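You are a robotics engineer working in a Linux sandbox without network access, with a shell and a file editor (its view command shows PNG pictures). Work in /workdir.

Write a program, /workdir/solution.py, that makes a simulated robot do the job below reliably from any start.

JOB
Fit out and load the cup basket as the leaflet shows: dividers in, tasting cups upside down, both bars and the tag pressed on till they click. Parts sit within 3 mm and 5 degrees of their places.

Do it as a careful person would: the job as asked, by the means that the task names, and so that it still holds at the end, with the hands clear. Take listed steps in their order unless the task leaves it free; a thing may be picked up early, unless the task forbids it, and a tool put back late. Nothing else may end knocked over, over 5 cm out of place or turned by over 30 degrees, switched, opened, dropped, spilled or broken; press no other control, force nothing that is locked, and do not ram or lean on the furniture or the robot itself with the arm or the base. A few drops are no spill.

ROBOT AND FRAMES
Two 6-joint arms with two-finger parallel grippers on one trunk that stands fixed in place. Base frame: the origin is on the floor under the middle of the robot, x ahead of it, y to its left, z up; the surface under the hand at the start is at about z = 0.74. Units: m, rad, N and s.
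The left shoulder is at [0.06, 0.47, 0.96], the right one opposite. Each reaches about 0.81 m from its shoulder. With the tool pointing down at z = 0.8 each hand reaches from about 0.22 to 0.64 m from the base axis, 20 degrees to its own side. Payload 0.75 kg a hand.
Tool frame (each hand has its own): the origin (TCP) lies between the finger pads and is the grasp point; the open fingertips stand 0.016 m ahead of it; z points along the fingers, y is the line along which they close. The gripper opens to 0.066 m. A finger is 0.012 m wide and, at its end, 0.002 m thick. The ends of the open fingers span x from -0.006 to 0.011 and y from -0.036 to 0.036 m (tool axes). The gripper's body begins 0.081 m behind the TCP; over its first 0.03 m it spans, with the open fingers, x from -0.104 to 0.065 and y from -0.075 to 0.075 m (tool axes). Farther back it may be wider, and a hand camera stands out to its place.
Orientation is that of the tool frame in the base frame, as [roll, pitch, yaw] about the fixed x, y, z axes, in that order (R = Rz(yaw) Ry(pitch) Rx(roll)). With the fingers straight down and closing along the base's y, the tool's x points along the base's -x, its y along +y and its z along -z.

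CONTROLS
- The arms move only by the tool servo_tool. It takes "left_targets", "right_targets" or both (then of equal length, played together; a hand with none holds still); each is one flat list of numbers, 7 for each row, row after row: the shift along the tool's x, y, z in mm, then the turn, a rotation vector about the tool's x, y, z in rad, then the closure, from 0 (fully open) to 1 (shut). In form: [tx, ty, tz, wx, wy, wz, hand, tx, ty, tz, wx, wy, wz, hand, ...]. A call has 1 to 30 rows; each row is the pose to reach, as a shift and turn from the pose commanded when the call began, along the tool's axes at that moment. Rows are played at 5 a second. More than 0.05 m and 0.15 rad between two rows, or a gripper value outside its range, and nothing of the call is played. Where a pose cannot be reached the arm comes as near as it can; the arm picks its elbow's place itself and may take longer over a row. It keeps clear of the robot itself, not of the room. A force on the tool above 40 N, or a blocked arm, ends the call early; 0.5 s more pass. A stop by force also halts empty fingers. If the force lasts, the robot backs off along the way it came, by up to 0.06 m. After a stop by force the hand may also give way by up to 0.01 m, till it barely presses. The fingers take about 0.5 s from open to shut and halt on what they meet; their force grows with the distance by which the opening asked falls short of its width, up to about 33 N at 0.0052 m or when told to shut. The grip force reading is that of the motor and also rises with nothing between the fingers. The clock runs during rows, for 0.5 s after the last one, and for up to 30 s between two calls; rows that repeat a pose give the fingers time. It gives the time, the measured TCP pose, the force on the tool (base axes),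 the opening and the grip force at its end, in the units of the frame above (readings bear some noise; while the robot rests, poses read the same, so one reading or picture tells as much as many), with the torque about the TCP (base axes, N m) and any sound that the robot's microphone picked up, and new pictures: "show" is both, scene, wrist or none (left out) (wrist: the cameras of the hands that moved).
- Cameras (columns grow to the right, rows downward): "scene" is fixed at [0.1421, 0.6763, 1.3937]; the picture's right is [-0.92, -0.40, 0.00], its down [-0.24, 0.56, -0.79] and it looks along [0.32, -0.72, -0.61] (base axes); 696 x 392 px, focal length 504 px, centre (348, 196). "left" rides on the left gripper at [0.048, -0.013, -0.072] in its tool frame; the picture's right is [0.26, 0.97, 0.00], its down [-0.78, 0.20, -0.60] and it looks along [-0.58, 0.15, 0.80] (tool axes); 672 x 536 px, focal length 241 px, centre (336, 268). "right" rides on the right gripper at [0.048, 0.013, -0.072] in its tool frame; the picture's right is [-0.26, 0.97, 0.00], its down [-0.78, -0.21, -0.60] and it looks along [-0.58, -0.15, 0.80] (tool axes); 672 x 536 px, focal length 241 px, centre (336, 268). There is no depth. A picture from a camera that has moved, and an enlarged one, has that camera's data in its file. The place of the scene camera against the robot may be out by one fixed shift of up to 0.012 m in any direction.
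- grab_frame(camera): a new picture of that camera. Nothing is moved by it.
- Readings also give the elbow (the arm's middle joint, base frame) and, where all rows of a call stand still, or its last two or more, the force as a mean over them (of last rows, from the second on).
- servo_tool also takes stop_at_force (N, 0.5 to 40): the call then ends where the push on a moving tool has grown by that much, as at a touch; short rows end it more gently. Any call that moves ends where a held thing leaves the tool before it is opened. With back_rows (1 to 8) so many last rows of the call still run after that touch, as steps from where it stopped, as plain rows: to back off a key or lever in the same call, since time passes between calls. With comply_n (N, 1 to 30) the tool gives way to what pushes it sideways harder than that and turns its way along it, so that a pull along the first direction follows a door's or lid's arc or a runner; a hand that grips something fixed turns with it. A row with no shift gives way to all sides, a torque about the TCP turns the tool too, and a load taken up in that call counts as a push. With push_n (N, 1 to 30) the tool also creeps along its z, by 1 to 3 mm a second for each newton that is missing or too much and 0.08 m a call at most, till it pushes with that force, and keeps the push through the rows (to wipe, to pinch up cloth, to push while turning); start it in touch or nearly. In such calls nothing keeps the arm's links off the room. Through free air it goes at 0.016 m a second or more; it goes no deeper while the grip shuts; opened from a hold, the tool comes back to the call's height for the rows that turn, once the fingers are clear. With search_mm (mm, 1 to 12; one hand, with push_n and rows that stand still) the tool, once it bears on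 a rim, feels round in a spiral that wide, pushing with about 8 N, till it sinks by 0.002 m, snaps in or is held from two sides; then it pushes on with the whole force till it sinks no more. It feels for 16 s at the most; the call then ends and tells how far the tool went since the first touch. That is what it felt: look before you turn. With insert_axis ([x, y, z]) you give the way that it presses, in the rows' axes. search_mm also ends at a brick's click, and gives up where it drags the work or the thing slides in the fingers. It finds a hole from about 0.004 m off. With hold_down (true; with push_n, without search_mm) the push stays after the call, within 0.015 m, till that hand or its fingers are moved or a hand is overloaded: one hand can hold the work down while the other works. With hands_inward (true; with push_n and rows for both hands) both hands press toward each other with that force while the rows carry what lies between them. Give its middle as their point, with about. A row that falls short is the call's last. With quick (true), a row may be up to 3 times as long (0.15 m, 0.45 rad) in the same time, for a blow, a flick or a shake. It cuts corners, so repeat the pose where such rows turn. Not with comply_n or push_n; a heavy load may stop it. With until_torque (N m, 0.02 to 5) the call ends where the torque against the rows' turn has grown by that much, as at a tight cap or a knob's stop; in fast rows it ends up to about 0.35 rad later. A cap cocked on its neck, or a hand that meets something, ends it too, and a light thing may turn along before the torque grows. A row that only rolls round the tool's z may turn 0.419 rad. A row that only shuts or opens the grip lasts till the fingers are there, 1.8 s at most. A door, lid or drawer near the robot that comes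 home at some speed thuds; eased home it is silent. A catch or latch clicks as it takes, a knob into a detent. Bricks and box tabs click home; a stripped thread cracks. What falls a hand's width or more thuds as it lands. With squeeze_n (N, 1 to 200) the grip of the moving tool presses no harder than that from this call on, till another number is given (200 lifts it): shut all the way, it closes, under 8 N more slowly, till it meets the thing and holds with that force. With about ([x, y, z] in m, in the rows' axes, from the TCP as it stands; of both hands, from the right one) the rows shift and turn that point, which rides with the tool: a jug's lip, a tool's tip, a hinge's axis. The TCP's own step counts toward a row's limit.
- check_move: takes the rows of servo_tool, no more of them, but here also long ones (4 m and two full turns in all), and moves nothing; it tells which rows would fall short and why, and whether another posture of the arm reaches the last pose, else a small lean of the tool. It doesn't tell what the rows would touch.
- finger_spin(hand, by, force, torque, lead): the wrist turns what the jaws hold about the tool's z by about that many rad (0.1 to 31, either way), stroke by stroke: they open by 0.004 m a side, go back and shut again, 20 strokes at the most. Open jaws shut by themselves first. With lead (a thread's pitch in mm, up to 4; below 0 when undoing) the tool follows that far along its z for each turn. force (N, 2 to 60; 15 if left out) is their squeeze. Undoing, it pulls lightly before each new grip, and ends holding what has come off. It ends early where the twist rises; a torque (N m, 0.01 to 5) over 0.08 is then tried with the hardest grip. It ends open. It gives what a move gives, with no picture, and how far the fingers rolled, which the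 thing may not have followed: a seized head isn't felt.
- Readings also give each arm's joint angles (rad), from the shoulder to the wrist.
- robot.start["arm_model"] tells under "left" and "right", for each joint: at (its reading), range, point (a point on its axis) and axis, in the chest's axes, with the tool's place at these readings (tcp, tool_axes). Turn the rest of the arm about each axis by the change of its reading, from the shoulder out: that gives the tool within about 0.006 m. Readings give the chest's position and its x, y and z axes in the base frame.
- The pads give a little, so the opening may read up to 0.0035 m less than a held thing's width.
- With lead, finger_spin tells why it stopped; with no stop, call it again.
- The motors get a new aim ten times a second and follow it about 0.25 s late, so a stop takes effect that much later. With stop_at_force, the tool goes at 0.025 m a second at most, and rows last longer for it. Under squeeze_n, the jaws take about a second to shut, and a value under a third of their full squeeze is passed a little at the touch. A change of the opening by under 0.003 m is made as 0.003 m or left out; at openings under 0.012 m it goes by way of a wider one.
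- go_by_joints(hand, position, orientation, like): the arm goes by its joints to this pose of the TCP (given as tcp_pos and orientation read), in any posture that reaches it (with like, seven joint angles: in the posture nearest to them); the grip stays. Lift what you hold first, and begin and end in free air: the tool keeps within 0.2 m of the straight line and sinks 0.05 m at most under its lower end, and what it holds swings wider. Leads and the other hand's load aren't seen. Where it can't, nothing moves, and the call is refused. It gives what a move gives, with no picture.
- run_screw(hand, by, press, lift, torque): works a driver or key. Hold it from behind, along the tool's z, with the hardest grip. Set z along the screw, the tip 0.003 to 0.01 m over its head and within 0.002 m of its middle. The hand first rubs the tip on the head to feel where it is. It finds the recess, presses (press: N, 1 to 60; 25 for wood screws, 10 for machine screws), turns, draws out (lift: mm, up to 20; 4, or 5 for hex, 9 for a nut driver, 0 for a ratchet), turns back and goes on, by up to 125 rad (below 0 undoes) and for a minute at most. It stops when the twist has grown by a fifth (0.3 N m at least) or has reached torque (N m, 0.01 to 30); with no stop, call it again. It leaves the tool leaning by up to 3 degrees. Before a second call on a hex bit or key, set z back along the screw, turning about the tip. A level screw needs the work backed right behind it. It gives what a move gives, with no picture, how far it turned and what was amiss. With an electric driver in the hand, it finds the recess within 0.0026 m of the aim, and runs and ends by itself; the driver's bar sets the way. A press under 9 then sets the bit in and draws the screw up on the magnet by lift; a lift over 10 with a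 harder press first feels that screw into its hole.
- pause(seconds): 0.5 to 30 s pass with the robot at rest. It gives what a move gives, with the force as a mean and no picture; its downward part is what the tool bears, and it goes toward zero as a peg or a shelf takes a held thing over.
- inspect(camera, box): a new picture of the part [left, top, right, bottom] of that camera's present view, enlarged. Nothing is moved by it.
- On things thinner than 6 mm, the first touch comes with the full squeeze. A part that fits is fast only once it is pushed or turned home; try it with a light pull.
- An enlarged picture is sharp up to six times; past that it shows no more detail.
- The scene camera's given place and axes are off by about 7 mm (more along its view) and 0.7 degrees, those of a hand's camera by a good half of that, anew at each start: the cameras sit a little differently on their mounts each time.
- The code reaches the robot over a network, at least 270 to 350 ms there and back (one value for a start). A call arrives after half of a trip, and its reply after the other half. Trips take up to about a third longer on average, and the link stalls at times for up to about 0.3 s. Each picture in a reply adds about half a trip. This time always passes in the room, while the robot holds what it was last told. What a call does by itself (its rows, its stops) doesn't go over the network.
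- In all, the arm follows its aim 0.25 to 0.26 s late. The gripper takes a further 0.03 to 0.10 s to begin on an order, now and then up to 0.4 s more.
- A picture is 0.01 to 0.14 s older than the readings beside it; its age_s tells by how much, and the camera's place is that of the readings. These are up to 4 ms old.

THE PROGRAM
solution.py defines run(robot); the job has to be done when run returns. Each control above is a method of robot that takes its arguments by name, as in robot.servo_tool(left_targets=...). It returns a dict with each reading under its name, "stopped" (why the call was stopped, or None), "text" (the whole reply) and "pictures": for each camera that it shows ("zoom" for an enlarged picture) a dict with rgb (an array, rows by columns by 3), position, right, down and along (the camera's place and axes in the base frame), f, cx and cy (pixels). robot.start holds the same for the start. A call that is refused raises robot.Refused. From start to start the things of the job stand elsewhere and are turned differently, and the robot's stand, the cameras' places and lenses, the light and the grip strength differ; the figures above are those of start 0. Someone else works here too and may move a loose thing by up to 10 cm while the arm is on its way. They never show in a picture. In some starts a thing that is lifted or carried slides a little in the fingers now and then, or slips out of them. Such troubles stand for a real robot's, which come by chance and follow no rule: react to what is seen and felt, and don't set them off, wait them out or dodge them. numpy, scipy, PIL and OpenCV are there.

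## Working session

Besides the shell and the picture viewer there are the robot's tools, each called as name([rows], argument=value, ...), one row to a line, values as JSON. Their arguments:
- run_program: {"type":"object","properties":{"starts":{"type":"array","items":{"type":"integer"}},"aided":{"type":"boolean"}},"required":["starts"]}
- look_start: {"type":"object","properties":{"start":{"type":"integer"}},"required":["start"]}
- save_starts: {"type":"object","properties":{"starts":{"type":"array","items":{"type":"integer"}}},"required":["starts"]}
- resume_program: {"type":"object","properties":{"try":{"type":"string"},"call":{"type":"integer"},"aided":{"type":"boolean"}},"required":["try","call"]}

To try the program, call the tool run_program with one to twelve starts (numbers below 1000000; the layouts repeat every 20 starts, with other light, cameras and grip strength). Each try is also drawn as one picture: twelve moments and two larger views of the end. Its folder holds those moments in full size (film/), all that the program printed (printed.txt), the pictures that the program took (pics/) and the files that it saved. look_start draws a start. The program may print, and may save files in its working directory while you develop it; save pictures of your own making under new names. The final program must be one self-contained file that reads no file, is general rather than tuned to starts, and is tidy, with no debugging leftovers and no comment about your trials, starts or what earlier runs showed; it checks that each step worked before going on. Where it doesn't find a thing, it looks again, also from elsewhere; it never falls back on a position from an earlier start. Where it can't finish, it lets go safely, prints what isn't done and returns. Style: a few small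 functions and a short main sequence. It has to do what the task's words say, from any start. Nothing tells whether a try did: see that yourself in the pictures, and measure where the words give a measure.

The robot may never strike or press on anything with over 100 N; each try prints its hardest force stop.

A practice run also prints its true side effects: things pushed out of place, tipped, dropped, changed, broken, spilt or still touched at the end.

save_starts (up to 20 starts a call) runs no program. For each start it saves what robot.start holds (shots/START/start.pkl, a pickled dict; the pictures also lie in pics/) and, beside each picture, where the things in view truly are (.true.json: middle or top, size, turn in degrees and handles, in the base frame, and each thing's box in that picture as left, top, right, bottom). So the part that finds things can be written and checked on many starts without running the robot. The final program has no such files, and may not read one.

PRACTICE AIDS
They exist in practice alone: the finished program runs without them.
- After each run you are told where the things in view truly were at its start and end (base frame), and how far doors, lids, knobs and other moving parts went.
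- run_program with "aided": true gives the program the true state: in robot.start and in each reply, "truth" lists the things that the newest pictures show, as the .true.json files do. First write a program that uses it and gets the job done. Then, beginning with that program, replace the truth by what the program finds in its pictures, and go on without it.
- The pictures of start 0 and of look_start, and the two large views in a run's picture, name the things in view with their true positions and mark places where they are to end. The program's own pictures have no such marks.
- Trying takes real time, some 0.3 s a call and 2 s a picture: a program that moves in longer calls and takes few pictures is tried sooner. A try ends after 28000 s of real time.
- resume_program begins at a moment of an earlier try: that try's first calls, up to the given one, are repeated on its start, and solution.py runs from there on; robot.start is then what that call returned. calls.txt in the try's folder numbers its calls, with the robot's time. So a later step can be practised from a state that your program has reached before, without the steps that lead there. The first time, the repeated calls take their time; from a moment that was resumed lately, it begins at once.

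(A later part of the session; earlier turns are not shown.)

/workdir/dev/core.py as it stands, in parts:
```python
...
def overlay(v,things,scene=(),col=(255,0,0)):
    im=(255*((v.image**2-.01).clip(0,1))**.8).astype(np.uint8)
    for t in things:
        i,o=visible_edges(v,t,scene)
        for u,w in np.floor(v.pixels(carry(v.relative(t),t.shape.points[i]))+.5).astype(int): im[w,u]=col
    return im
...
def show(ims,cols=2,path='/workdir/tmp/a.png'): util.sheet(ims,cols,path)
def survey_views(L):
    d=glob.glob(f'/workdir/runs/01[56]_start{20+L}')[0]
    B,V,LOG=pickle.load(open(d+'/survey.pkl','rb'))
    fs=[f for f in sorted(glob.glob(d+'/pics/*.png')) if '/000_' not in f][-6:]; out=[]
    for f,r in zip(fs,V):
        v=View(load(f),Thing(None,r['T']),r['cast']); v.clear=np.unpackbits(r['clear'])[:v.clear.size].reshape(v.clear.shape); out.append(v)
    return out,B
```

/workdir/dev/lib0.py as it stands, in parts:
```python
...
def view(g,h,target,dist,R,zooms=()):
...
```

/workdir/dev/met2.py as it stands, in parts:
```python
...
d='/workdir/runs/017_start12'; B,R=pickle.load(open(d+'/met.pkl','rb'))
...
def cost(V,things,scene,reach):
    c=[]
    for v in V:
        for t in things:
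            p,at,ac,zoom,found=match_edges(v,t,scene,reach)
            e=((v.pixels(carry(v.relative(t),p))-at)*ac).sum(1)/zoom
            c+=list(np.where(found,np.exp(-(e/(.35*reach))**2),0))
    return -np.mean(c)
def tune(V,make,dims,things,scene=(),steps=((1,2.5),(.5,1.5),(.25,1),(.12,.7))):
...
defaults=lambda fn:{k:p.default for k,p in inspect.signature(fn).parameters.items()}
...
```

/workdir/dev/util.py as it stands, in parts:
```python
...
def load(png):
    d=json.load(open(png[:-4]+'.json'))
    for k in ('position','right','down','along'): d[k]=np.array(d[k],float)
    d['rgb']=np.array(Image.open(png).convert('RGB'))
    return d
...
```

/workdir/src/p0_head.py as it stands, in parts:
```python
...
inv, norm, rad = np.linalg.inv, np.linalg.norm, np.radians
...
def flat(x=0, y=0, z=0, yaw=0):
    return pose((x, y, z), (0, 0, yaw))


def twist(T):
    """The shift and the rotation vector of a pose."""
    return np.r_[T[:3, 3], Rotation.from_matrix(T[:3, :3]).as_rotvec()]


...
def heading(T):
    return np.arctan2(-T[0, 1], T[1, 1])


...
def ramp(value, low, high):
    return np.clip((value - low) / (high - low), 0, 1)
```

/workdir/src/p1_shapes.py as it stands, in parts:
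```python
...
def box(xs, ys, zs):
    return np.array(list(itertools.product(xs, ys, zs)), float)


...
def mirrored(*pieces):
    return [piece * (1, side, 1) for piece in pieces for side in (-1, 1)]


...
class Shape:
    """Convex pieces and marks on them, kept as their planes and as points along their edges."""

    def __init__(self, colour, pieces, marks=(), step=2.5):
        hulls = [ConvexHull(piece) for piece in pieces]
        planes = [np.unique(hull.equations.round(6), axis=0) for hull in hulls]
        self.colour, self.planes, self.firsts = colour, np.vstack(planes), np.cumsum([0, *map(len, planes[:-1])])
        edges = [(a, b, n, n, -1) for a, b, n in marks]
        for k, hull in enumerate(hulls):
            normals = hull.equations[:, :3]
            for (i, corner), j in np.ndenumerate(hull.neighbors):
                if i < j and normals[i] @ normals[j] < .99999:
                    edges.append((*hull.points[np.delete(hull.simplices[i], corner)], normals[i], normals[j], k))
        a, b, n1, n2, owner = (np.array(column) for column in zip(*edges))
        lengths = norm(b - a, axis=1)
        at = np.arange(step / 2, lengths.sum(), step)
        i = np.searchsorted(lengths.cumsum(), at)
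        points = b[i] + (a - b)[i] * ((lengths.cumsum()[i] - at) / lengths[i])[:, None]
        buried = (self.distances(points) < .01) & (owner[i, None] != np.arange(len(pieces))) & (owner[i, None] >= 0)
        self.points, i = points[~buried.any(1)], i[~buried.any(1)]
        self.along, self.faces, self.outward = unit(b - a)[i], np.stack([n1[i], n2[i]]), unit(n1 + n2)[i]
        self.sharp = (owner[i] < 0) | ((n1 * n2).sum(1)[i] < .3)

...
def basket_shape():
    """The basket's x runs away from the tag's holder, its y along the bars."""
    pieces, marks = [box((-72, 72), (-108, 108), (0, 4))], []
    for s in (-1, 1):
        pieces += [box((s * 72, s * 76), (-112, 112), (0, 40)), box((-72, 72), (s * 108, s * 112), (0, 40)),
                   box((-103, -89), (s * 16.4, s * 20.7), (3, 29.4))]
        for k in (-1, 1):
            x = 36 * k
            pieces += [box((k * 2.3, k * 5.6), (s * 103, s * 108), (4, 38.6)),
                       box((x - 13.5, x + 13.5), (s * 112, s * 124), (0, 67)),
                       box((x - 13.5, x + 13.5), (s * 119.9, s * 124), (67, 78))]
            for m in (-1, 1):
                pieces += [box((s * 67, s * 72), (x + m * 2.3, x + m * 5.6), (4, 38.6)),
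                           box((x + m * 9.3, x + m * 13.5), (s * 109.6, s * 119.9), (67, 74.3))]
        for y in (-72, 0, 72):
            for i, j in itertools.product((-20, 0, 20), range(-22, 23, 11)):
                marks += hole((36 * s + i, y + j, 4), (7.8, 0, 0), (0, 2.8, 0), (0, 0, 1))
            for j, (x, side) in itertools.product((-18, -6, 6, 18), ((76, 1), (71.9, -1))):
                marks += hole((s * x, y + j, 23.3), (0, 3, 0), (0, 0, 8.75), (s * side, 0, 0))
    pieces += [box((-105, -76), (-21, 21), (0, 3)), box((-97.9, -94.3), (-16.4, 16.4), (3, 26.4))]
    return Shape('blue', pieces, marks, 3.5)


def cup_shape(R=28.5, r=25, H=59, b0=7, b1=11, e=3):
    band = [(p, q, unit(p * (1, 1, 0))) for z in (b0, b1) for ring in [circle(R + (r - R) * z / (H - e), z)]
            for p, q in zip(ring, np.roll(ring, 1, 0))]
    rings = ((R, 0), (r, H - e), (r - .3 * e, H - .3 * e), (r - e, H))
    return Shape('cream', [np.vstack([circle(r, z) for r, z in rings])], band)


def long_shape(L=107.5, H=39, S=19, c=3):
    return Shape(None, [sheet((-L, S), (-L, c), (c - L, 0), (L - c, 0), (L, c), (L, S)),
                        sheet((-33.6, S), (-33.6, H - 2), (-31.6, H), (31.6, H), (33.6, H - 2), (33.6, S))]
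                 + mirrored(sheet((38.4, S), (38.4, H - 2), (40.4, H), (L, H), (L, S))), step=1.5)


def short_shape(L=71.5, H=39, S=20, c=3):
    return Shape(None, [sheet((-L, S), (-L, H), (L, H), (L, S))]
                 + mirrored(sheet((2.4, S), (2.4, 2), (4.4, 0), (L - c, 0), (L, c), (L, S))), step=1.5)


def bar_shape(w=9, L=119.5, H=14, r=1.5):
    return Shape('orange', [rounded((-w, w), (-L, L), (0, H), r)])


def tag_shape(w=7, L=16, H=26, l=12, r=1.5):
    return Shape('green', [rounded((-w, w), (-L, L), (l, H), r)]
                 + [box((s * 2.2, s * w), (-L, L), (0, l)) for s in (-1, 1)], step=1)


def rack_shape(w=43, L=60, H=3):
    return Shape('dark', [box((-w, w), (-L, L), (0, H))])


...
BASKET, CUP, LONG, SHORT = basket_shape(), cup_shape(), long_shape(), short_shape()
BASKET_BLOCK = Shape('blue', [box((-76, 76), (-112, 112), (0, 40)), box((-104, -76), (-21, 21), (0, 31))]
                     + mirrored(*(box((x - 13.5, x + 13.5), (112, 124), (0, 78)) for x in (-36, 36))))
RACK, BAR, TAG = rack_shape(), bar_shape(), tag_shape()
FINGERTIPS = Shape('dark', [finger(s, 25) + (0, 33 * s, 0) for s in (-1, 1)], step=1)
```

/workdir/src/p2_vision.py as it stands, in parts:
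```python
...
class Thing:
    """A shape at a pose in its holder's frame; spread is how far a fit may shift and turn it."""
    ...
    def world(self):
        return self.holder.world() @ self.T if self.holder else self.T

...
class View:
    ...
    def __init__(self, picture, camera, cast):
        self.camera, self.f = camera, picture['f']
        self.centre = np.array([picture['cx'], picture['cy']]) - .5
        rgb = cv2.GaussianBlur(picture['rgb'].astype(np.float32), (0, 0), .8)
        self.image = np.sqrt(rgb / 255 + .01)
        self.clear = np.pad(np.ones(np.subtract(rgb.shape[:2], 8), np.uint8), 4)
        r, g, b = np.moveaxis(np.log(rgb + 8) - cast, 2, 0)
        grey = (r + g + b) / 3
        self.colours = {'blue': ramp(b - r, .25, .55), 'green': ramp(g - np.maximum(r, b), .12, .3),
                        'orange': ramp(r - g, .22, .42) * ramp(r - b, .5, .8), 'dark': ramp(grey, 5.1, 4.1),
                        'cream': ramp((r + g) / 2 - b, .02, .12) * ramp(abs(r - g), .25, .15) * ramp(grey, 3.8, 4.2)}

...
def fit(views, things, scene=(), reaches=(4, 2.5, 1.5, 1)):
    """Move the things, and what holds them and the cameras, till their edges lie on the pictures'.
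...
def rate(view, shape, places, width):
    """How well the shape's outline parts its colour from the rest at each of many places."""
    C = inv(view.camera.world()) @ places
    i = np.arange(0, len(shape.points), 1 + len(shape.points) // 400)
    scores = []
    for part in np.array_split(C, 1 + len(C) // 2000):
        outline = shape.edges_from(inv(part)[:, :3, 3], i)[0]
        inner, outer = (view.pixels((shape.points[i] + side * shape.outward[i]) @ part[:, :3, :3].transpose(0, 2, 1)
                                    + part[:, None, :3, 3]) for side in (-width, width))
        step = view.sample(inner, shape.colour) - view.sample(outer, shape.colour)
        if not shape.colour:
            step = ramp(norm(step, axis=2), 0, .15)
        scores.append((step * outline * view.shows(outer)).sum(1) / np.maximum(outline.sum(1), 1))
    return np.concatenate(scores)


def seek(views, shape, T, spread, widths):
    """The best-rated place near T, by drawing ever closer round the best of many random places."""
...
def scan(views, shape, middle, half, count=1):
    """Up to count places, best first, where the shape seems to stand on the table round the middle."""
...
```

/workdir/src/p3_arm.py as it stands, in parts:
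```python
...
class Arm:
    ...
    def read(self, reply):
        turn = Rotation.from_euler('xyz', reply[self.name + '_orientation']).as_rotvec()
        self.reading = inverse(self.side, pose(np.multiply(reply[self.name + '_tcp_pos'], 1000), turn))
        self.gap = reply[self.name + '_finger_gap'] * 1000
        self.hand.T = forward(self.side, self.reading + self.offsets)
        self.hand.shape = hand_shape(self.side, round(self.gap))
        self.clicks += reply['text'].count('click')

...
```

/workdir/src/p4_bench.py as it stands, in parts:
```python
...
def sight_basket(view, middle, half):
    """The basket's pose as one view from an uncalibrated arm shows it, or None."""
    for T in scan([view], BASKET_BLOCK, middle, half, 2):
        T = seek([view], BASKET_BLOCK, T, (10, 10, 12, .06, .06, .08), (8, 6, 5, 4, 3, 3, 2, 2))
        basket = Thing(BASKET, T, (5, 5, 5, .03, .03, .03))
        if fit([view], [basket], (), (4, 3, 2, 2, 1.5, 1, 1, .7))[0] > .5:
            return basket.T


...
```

View /workdir/tmp/b.png

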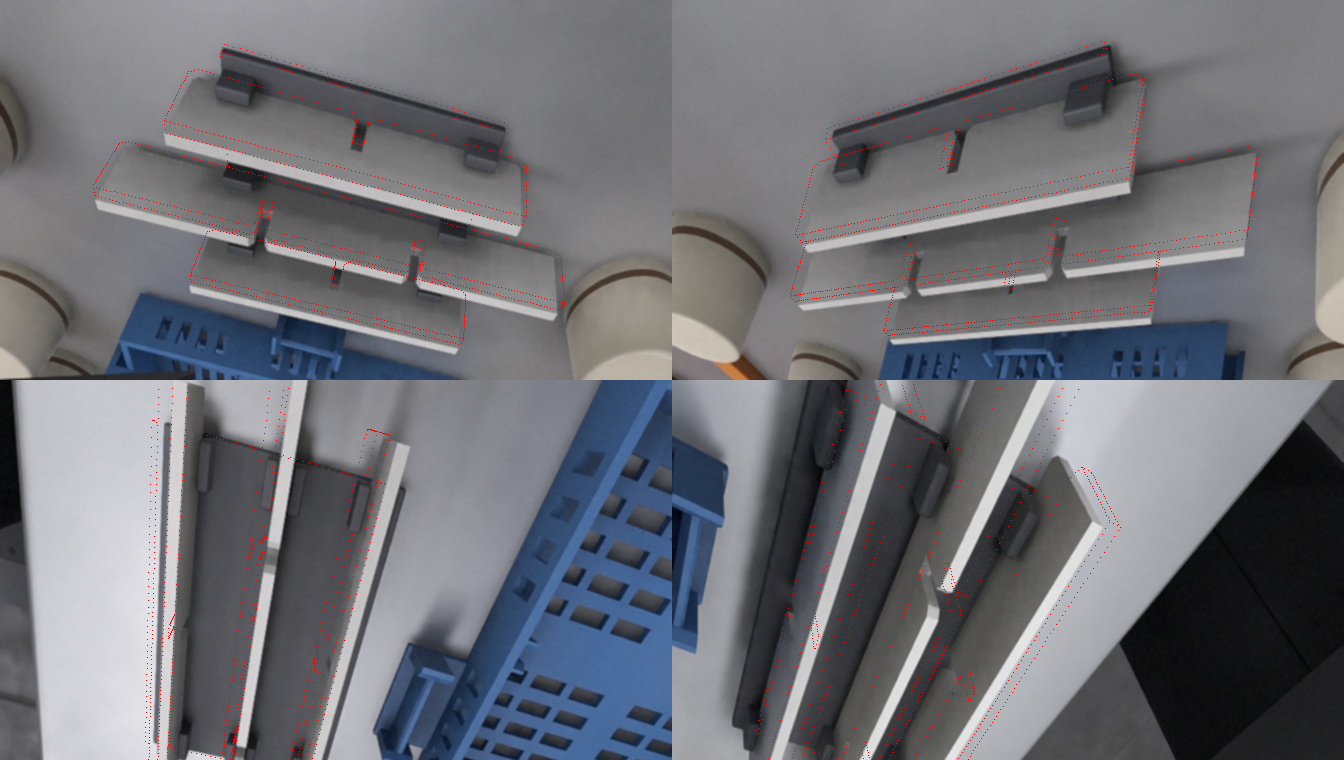

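```bash
cd /workdir/dev; cat > met5.py <<'EOF'
from met2 import *
V=G['tag']; T=scan(V,tag_shape(H=23),B[:3,3]+(-246,189,0),(15,15))[0]
for H in(21,22,23,24,25,26,27):
    t=Thing(tag_shape(H=H),T,(2,2,.3,0,0,.03))
    for v in V: v.camera.T=v.T0; v.camera.spread=(.3,.3,.3,.001,.001,.001)
    s=fit(V,[t],(),(4,3,2,1.5,1)); print(H,np.round(s,2),np.array([cost([v],[t],(),1.5) for v in V]),t.T[:3,3],np.degrees(heading(t.T)))
    if H==24: ims=[cv2.dilate(overlay(v,[t]),np.ones((1,1)))[60:440,170:500] for v in V[:4]]
show(ims,4)
EOF
python3 met5.py
```

```text
21 [0.58] [-0.6  -0.74 -0.63 -0.58 -0.55] [266.8  208.04 742.89] 84.69093056125513
22 [0.58] [-0.6  -0.75 -0.62 -0.64 -0.55] [266.79 208.03 742.9 ] 84.68466508254565
23 [0.62] [-0.59 -0.75 -0.63 -0.7  -0.55] [266.8  208.03 742.94] 84.68352850598474
24 [0.63] [-0.58 -0.76 -0.63 -0.74 -0.56] [266.81 208.01 742.87] 84.66027151134155
25 [0.63] [-0.58 -0.78 -0.63 -0.71 -0.54] [266.83 208.01 742.8 ] 84.66631175872823
26 [0.62] [-0.59 -0.79 -0.63 -0.65 -0.55] [266.85 208.08 742.95] 84.63390012054522
27 [0.61] [-0.65 -0.66 -0.67 -0.56 -0.59] [266.84 208.12 743.06] 84.64638920937199
```

View /workdir/tmp/a.png

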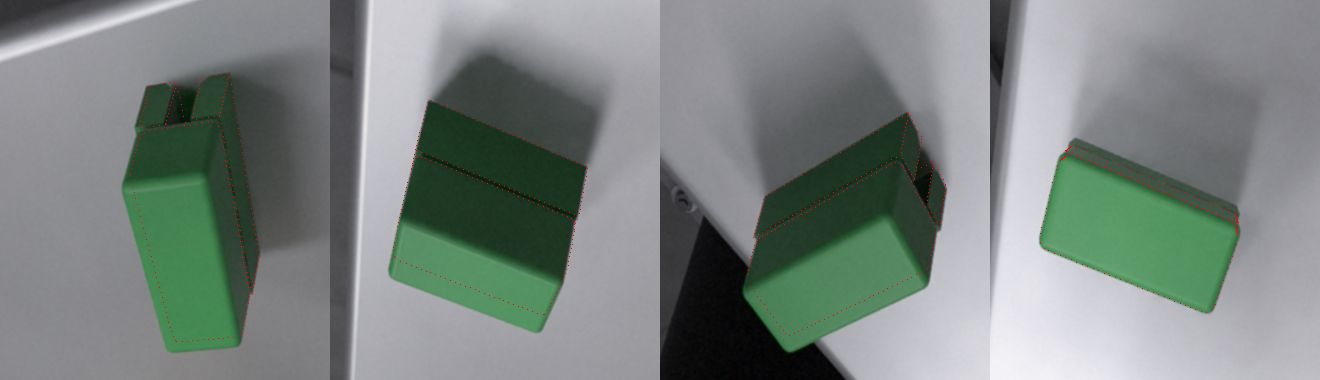

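```bash
cd /workdir/dev; cat > met5.py <<'EOF'
from met2 import *
V=G['tag']; T=scan(V,tag_shape(H=27),B[:3,3]+(-246,189,0),(15,15))[0]; ims=[]
for H,w in((27,7),(28,7),(29,7),(30,7),(27.25,7.5)):
    t=Thing(tag_shape(H=H,w=w),T,(2,2,.3,0,0,.03))
    for v in V: v.camera.T=v.T0; v.camera.spread=(.3,.3,.3,.001,.001,.001)
    s=fit(V,[t],(),(4,3,2,1.5,1)); print(H,np.round(s,2),np.array([cost([v],[t],(),1.5) for v in V]),t.T[:3,3],np.degrees(heading(t.T)))
    if H in(28,27.25): ims+=[overlay(v,[t])[100:440,170:500] for v in V[:4]]
show(ims,4)
EOF
python3 met5.py
```

```text
27 [0.63] [-0.65 -0.66 -0.67 -0.65 -0.6 ] [266.85 208.25 743.01] 84.54998078533143
28 [0.65] [-0.67 -0.84 -0.72 -0.66 -0.6 ] [266.77 208.15 742.62] 84.51863122483822
29 [0.72] [-0.69 -0.95 -0.75 -0.68 -0.6 ] [266.76 207.93 742.3 ] 84.5605456357687
30 [0.69] [-0.69 -0.78 -0.73 -0.71 -0.63] [266.73 207.92 741.99] 84.58246095149461
27.25 [0.84] [-0.85 -0.89 -0.81 -0.78 -0.8 ] [266.67 207.76 742.24] 84.74131947752474
```

View /workdir/tmp/a.png

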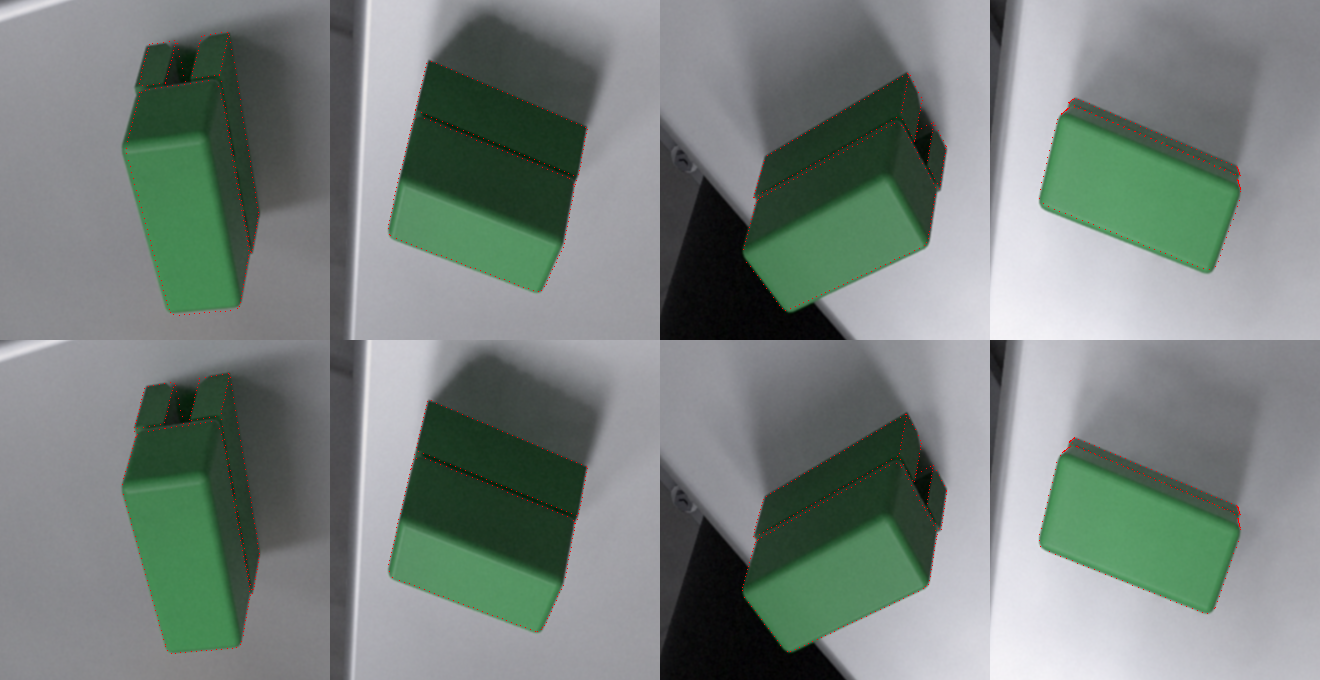

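```bash
cd /workdir/dev; cat > met5.py <<'EOF'
from met2 import *
V=G['tag']; T=scan(V,tag_shape(),B[:3,3]+(-246,189,0),(15,15))[0]; ims=[]
t=Thing(tag_shape(),T,(2,2,.3,0,0,.03))
def make(d): t.shape=tag_shape(**d); t.T[2,3]=B[2,3]
tune(V,make,defaults(tag_shape),[t],steps=((1,2.5),(.5,1.5)))
print(t.shape.points.max(0),t.T,[twist(inv(v.T0)@v.camera.T)*[1,1,1,1e3,1e3,1e3] for v in V])
ims+=[overlay(v,[t])[100:440,170:500] for v in V[:4]]
show(ims,4)
EOF
python3 met5.py
```

```text
1 -0.784 {'w': 8, 'L': 16, 'H': 27, 'l': 12, 'r': 1.5}
0.5 -0.787 {'w': 7.5, 'L': 16, 'H': 27.5, 'l': 12, 'r': 1.5}
[ 7.5 16.  27.5] [[  0.09  -1.     0.   266.72]
 [  1.     0.09   0.   207.45]
 [  0.     0.     1.   742.37]
 [  0.     0.     0.     1.  ]] [array([-0.46,  0.76,  0.36, -1.96, -0.75, -0.56]), array([-0.17, -0.18, -0.47,  1.03, -0.37, -0.33]), array([-0.23,  0.34,  0.15, -0.94, -0.53, -0.16]), array([ 0.48,  0.41, -0.19, -0.54,  0.91,  0.49]), array([-0.49,  0.43,  0.13, -1.15, -1.02, -0.55])]
```

View /workdir/tmp/a.png

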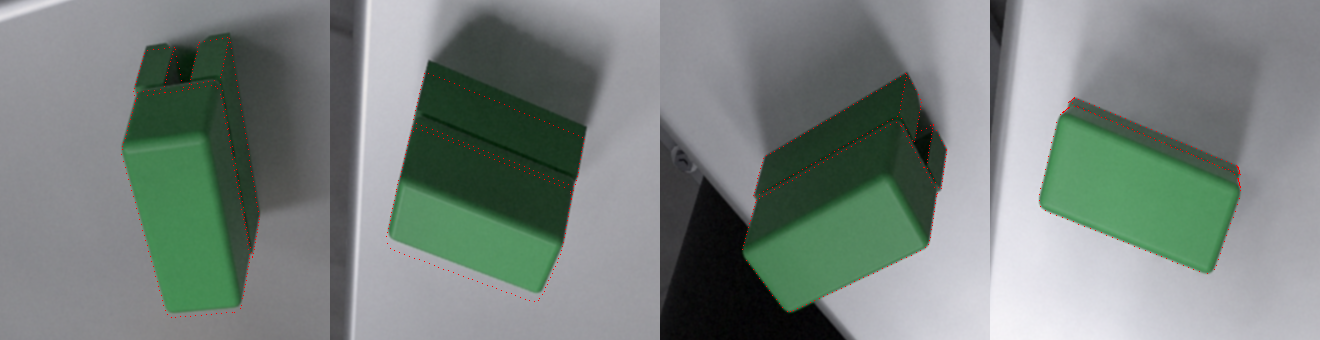

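```bash
cd /workdir/src && python3 - <<'EOF'
s=open('p1_shapes.py').read()
s=s.replace('''    """Convex pieces and marks on them, kept as their planes and as points along their edges."""

    def __init__(self, colour, pieces, marks=(), step=2.5):''','''    """Convex pieces and marks on them, kept as planes and edge points. The key is a plainer shape to search by."""

    def __init__(self, colour, pieces, marks=(), step=2.5, key=None):''')
s=s.replace("""        self.colour, self.planes, self.firsts = colour, np.vstack(planes), np.cumsum([0, *map(len, planes[:-1])])
""","""        self.colour, self.key = colour, key or self
        self.planes, self.firsts = np.vstack(planes), np.cumsum([0, *map(len, planes[:-1])])
""")
s=s.replace("""    return Shape('blue', pieces, marks, 3.5)""","""    key = Shape('blue', [box((-76, 76), (-112, 112), (0, 40)), box((-104, -76), (-21, 21), (0, 31))]
                + mirrored(*(box((x - 13.5, x + 13.5), (112, 124), (0, 78)) for x in (-36, 36))))
    return Shape('blue', pieces, marks, 3.5, key)""")
s=s.replace("def cup_shape(R=28.5, r=25, H=59, b0=7, b1=11, e=3):","def cup_shape(R=28, r=24.5, H=60, b0=6.3, b1=11, e=4):")
s=s.replace("(L, H), (L, S))), step=1.5)","(L, H), (L, S))), step=1.5,\n                 key=Shape('light', [box((-2, 2), (-L, L), (H - .2, H))]))")
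s=s.replace("(L, c), (L, S))), step=1.5)","(L, c), (L, S))), step=1.5,\n                 key=Shape('light', [box((-2, 2), (-L, L), (H - .2, H))]))")
s=s.replace("w=9, L=119.5, H=14, r=1.5","w=9, L=119.2, H=15, r=1.3").replace("w=7, L=16, H=26, l=12, r=1.5","w=7.5, L=16, H=27.5, l=12, r=1.4")
i=s.index("BASKET_BLOCK ="); j=s.index("RACK, BAR, TAG")
s=s[:i]+s[j:]
s=s.replace("L=107.5, H=39, S=19","L=107.5, H=37, S=18").replace("L=71.5, H=39, S=20","L=71.5, H=37, S=19").replace("w=43, L=60, H=3","w=43, L=60, H=5")
open('p1_shapes.py','w').write(s)
s=open('p2_vision.py').read()
s=s.replace("""ramp(grey, 3.8, 4.2)}""","""ramp(grey, 3.8, 4.2),
                        'light': grey}""")
s=s.replace("""    C = inv(view.camera.world()) @ places
""","""    C, shape = inv(view.camera.world()) @ places, shape.key
""")
s=s.replace("""        if not shape.colour:
            step = ramp(norm(step, axis=2), 0, .15)
""","")
s=s.replace("""        scores.append((step * outline""","""        scores.append((np.clip(step, -1, 1) * outline""")
open('p2_vision.py','w').write(s)
s=open('p4_bench.py').read().replace("BASKET_BLOCK","BASKET"); open('p4_bench.py','w').write(s)
EOF
cd ../dev; cat > met4.py <<'EOF'
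from met2 import *
V=G['rack']; T=scan(V,RACK,B[:3,3]+(-174,5,0),(15,15))[0]
if abs(heading(T))>1.6: T=T@flat(yaw=np.pi)
rack=Thing(RACK,T,(2,2,.2,0,0,.03)); pl=[Thing(s,seek(V,s,T@flat(x,0,5),(5,2,0,0,0,.05),(2,2,1.5)),(1,2,.3,0,.01,.01)) for s,x in((SHORT,-34),(LONG,0),(SHORT,34))]
rack.T=pl[1].T@flat(z=-5)
for v in V: v.camera.spread=(.5,.5,.5,.002,.002,.002)
print(fit(V,[rack]+pl,[rack]+pl,(4,3,2,1.5,1)))
for v in V: v.T0=v.camera.T
def make(d):
    rack.shape=rack_shape(d['w'],d['RL'],d['z']); rack.T[2,3]=B[2,3]
    pl[1].shape=long_shape(d['LL'],d['top']-d['z'],d['SL']-d['z'],d['c']); pl[0].shape=pl[2].shape=short_shape(d['LS'],d['top']-d['z'],d['SS']-d['z'],d['c'])
    for p in pl: p.T[2,3]=B[2,3]+d['z']
tune(V,make,dict(w=43,RL=60,z=5,LL=107.5,LS=71.5,top=42,SL=23,SS=24,c=3),[rack]+pl,[rack]+pl,((1,2),(.5,1.5),(.25,1)))
print([(inv(rack.T)@p.T)[:3,3] for p in pl],rack.T[2,3]-B[2,3])
show([overlay(v,[rack]+pl,[rack]+pl)[:380] for v in (V[0],V[1],V[2],V[7])],2,'/workdir/tmp/b.png')
EOF
cat > det3.py <<'EOF'
from core import *
res=pickle.load(open('/workdir/tmp/lay.pkl','rb'))
for L in range(20):
    V,B=survey_views(L); T=res[L]['rack'][0][2]
    if abs(heading(T))>1.6: T=T@flat(yaw=np.pi)
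    pl=[Thing(s,seek(V,s,T@flat(x,0,5),(5,2,0,0,0,.05),(2,2,1.5)),(1,3,.3,0,.01,.01)) for s,x in((SHORT,-34),(LONG,0),(SHORT,34))]
    sc=[sum(rate(v,p.shape,p.T[None],1.5)[0] for v in V) for p in pl]
    s=fit(V,pl,pl,(4,3,2,1.5,1))
    print(L,np.array(sc),np.array(s),*[np.r_[(inv(T)@p.T)[:2,3],np.degrees(heading(inv(T)@p.T))].round(1) for p in pl])
EOF
export OMP_NUM_THREADS=1 OPENBLAS_NUM_THREADS=1; python3 det3.py > ../tmp/o0 & python3 met4.py; wait; cat ../tmp/o0
```

```text
[np.float64(0.5596330275229358), np.float64(0.7971304637971305), np.float64(0.7901015228426396), np.float64(0.7796173657100809)]
1 -0.797 {'w': 42, 'RL': 60, 'z': 4, 'LL': 107.5, 'LS': 71.5, 'top': 45, 'SL': 23, 'SS': 24, 'c': 3}
0.5 -0.664 {'w': 42, 'RL': 60, 'z': 4, 'LL': 107.5, 'LS': 71.5, 'top': 45.5, 'SL': 23, 'SS': 24, 'c': 3}
0.25 -0.553 {'w': 42, 'RL': 61.0, 'z': 4, 'LL': 107.5, 'LS': 71.25, 'top': 45.5, 'SL': 23.25, 'SS': 24.25, 'c': 3}
[array([-28.64,  -0.69,   4.28]), array([ 6.03, -0.77,  4.01]), array([42.5 , -0.8 ,  4.04])] -0.13627330532619908
0 [1.81 1.96 2.66] [0.52 0.58 0.56] [-36.5   1.3  -0.1] [-3.3  1.2  0. ] [31.1  0.5  0. ]
1 [2.03 1.95 2.26] [0.52 0.61 0.56] [-36.2   0.7   0. ] [-2.6  0.5 -0. ] [30.9  0.4 -0. ]
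2 [1.86 1.87 2.24] [0.53 0.56 0.52] [-36.6   0.4   0.1] [-2.8 -0.2  0.1] [31.   0.1  0.1]
3 [1.91 2.02 2.45] [0.58 0.52 0.6 ] [-36.8   2.4   0.3] [-2.9  2.3  0.3] [30.8  3.9  0.3]
4 [1.94 1.81 1.68] [0.62 0.43 0.39] [-30.8  -0.9  -0.2] [ 2.2 -3.9 -0.1] [36.4  0.3  0.2]
5 [1.5  1.56 2.03] [0.36 0.37 0.39] [-35.    0.9   0.6] [-2.2  0.6  0.1] [31.8  0.9  0.3]
6 [2.19 2.05 2.14] [0.4  0.44 0.46] [-30.7   0.6  -0.4] [ 3.   2.7 -0.3] [37.4  1.8 -0. ]
7 [2.4  2.23 2.16] [0.57 0.51 0.38] [-30.6  -0.9  -0.1] [ 3.  -1.9 -0.1] [36.9 -0.7 -0.3]
8 [1.9  1.8  1.99] [0.47 0.43 0.49] [-35.3  -1.9   0.3] [-1.8 -1.   0.2] [31.7 -1.   0.1]
9 [2.01 2.03 2.03] [0.49 0.5  0.44] [-36.8   1.9   0.5] [-2.9  2.   0.5] [31.4  1.7  0.4]
10 [2.14 1.92 1.85] [0.47 0.45 0.38] [-30.9   0.1  -0.1] [ 3.1  2.8 -0. ] [37.3  1.  -0.1]
11 [2.15 2.38 3.  ] [0.69 0.63 0.59] [-36.5  -1.    0.1] [-2.8 -0.8  0.1] [31.4  1.1  0.1]
12 [2.22 2.23 2.12] [0.49 0.48 0.48] [-31.6  -1.    0.1] [ 2.4 -3.5  0. ] [36.6 -0.4  0.1]
13 [1.51 1.68 2.41] [0.47 0.51 0.46] [-38.    0.8   0.3] [-3.1 -0.2 -0.2] [31.  -0.7 -0.2]
14 [1.51 1.84 2.18] [0.46 0.44 0.44] [-46.9  -2.8   0.1] [-10.6  -4.2  -0.1] [23.5 -0.9 -0.1]
15 [1.53 1.96 2.45] [0.48 0.54 0.55] [-31.2   0.8   0.4] [ 2.8 -0.8  0.5] [35.7 -0.   0.5]
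16 [2.04 2.31 2.66] [0.6  0.54 0.51] [-36.7   1.8  -0.1] [-2.6  1.6 -0.1] [31.2  0.9  0.1]
17 [1.26 1.72 2.39] [0.51 0.56 0.6 ] [-36.8   0.7  -0.2] [-3.   0.1 -0.2] [31.4 -0.6 -0.2]
18 [1.98 1.9  2.16] [0.59 0.49 0.48] [-30.7  -0.5   0.4] [ 3.2 -1.9  0.2] [37.4 -0.3  0.2]
19 [1.98 1.88 2.36] [0.45 0.49 0.44] [-35.4  -0.6   0.1] [-1.6  0.3  0.2] [32.2  1.  -0.2]
```

View /workdir/tmp/b.png

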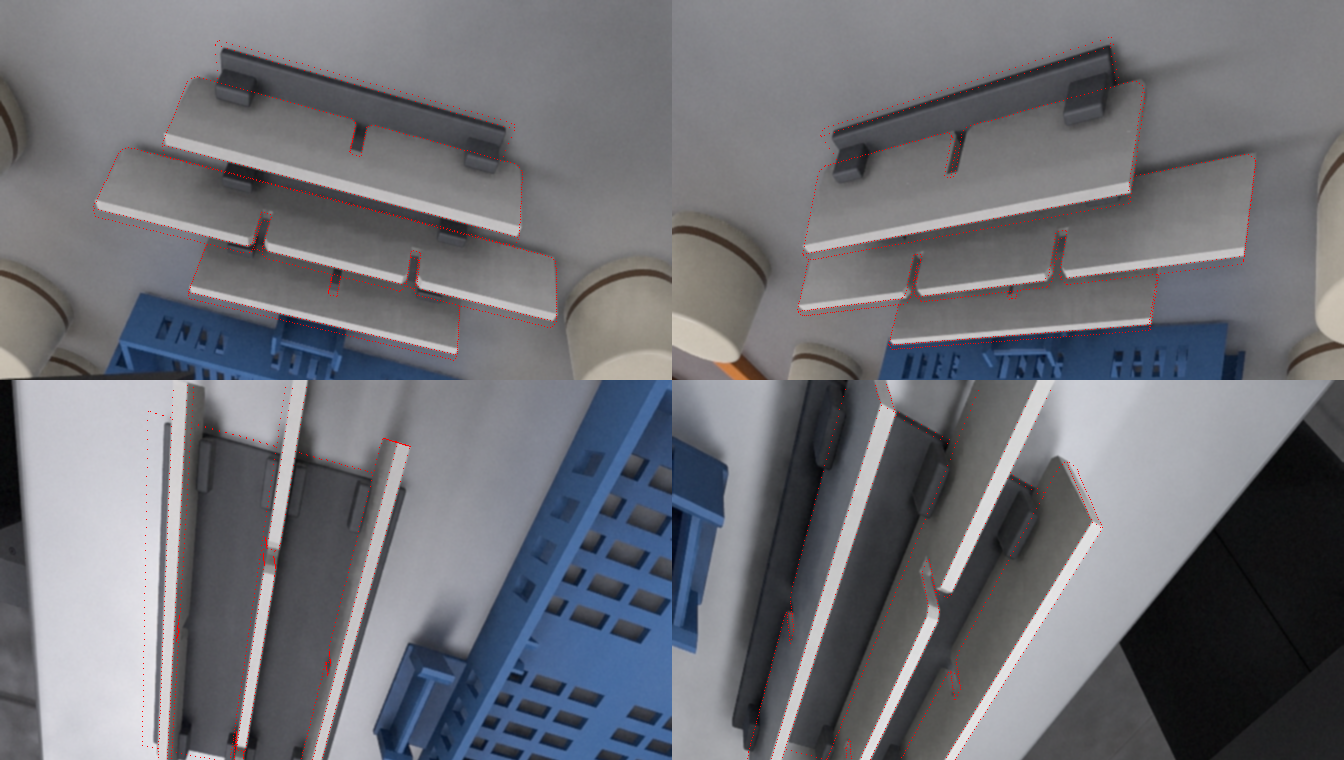

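```bash
cd /workdir/dev; cat > met4.py <<'EOF'
from met2 import *
V=G['rack']; T=scan(V,RACK,B[:3,3]+(-174,5,0),(15,15))[0]
if abs(heading(T))>1.6: T=T@flat(yaw=np.pi)
T=seek(V,LONG,T@flat(0,0,5),(5,2,0,0,0,.05),(2,2,1.5))@flat(z=-5)
rack=Thing(rack_shape(40,60,4),T,(2,2,.2,0,0,.03)); pl=[Thing(s,flat(x,0,5),(.1,1,0,0,0,0),rack) for s,x in((SHORT,-34),(LONG,0),(SHORT,34))]
for v in V: v.camera.spread=(.3,.3,.3,.001,.001,.001)
print(np.round(fit(V,[rack]+pl,[rack]+pl,(4,3,2,1.5,1)),2),[twist(inv(v.T0)@v.camera.T)[:3] for v in V])
for v in V: v.T0=v.camera.T
T0=rack.T.copy(); ys=[p.T[1,3] for p in pl]
def make(d):
    rack.shape=rack_shape(d['w'],d['RL'],d['z']); rack.T=T0.copy(); rack.T[2,3]=B[2,3]-.3
    pl[1].shape=long_shape(d['LL'],d['top']-d['z'],d['SL']-d['z'],d['c']); pl[0].shape=pl[2].shape=short_shape(d['LS'],d['top']-d['z'],d['SS']-d['z'],d['c'])
    for p,x,y in zip(pl,(-1,0,1),ys): p.T=flat(x*d['sp'],y,d['z'])
tune(V,make,dict(w=40,RL=60,z=4,LL=107.5,LS=71.5,top=43,SL=23,SS=24,c=3,sp=34),[rack]+pl,[rack]+pl,((1,1.5),(.5,1),(.25,.8)))
print([p.T[:3,3] for p in pl],rack.T[2,3]-B[2,3])
show([overlay(v,[rack]+pl,[rack]+pl)[:380] for v in (V[0],V[7])],2,'/workdir/tmp/b.png')
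EOF
python3 met4.py
```

```text
[0.29 0.77 0.78 0.79] [array([0.86, 0.08, 0.56]), array([ 1.11,  0.47, -0.78]), array([0.54, 0.37, 0.22]), array([-0.11, -0.49, -0.39]), array([-0.81,  0.03,  0.02]), array([-0.61,  0.03, -0.49]), array([ 0.06, -0.34, -0.18]), array([ 0.54, -0.37, -0.35])]
1 -0.76 {'w': 38, 'RL': 60, 'z': 1, 'LL': 107.5, 'LS': 71.5, 'top': 43, 'SL': 21, 'SS': 22, 'c': 2, 'sp': 34}
0.5 -0.671 {'w': 39.0, 'RL': 60, 'z': 1, 'LL': 107.5, 'LS': 71.5, 'top': 43, 'SL': 21.5, 'SS': 22, 'c': 3.0, 'sp': 34}
0.25 -0.615 {'w': 38.75, 'RL': 60, 'z': 0.75, 'LL': 107.5, 'LS': 71.25, 'top': 43, 'SL': 21.75, 'SS': 22, 'c': 3.0, 'sp': 33.75}
[array([-33.95,   0.22,   0.75]), array([0.1 , 0.21, 0.75]), array([34.13,  0.18,  0.75])] -0.43495455055074217
```

View /workdir/tmp/b.png

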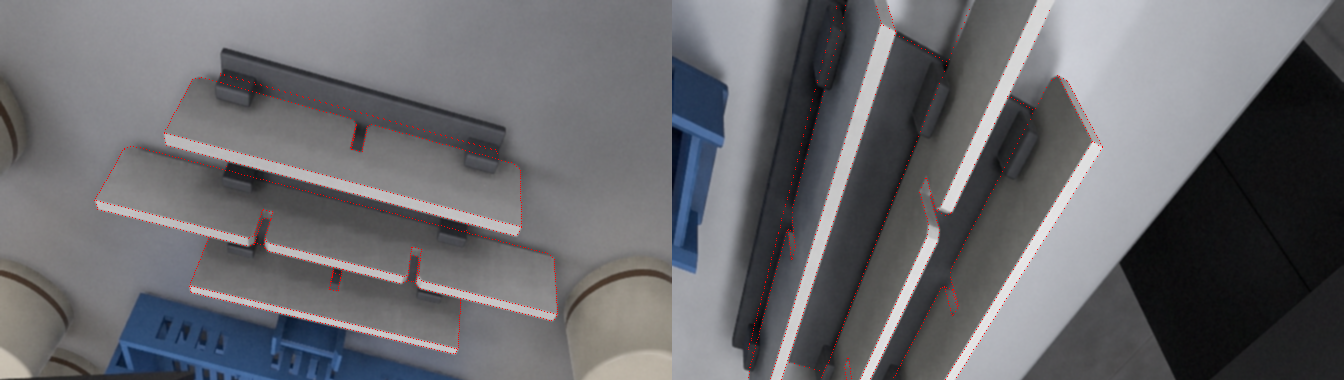

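```bash
cd /workdir/dev; sed -i "s/rack_shape(40,60,4)/rack_shape(46,60,3)/; s/rack_shape(d\['w'\],d\['RL'\],d\['z'\])/rack_shape(d['w'],d['RL'],d['rz'])/; s/dict(w=40,RL=60,z=4,LL=107.5,LS=71.5,top=43,SL=23,SS=24,c=3,sp=34)/dict(w=46,RL=60,rz=3,z=3,LL=107.5,LS=71.5,top=43,SL=22,SS=23,c=3,sp=34)/" met4.py; python3 met4.py
```

```text
[0.37 0.75 0.75 0.75] [array([0.82, 0.28, 0.4 ]), array([ 0.86, -0.14,  0.09]), array([ 0.42,  0.16, -0.75]), array([ 0.11, -1.23,  0.66]), array([-0.74,  0.34, -0.12]), array([-0.7 , -0.36,  0.1 ]), array([ 0.33, -0.01, -0.7 ]), array([ 0.5 , -0.81,  0.27])]
1 -0.765 {'w': 47, 'RL': 61, 'rz': 3, 'z': 2, 'LL': 107.5, 'LS': 71.5, 'top': 44, 'SL': 22, 'SS': 23, 'c': 2, 'sp': 34}
0.5 -0.675 {'w': 46.5, 'RL': 61, 'rz': 3, 'z': 2, 'LL': 107.5, 'LS': 71.5, 'top': 44, 'SL': 22.5, 'SS': 23, 'c': 3.5, 'sp': 34}
0.25 -0.611 {'w': 46.5, 'RL': 60.5, 'rz': 3.25, 'z': 2, 'LL': 107.5, 'LS': 71.25, 'top': 44, 'SL': 22.5, 'SS': 23, 'c': 3.5, 'sp': 34}
[array([-33.57,   0.04,   2.  ]), array([0.49, 0.04, 2.  ]), array([34.53,  0.06,  2.  ])] -1.1782848432742412
```

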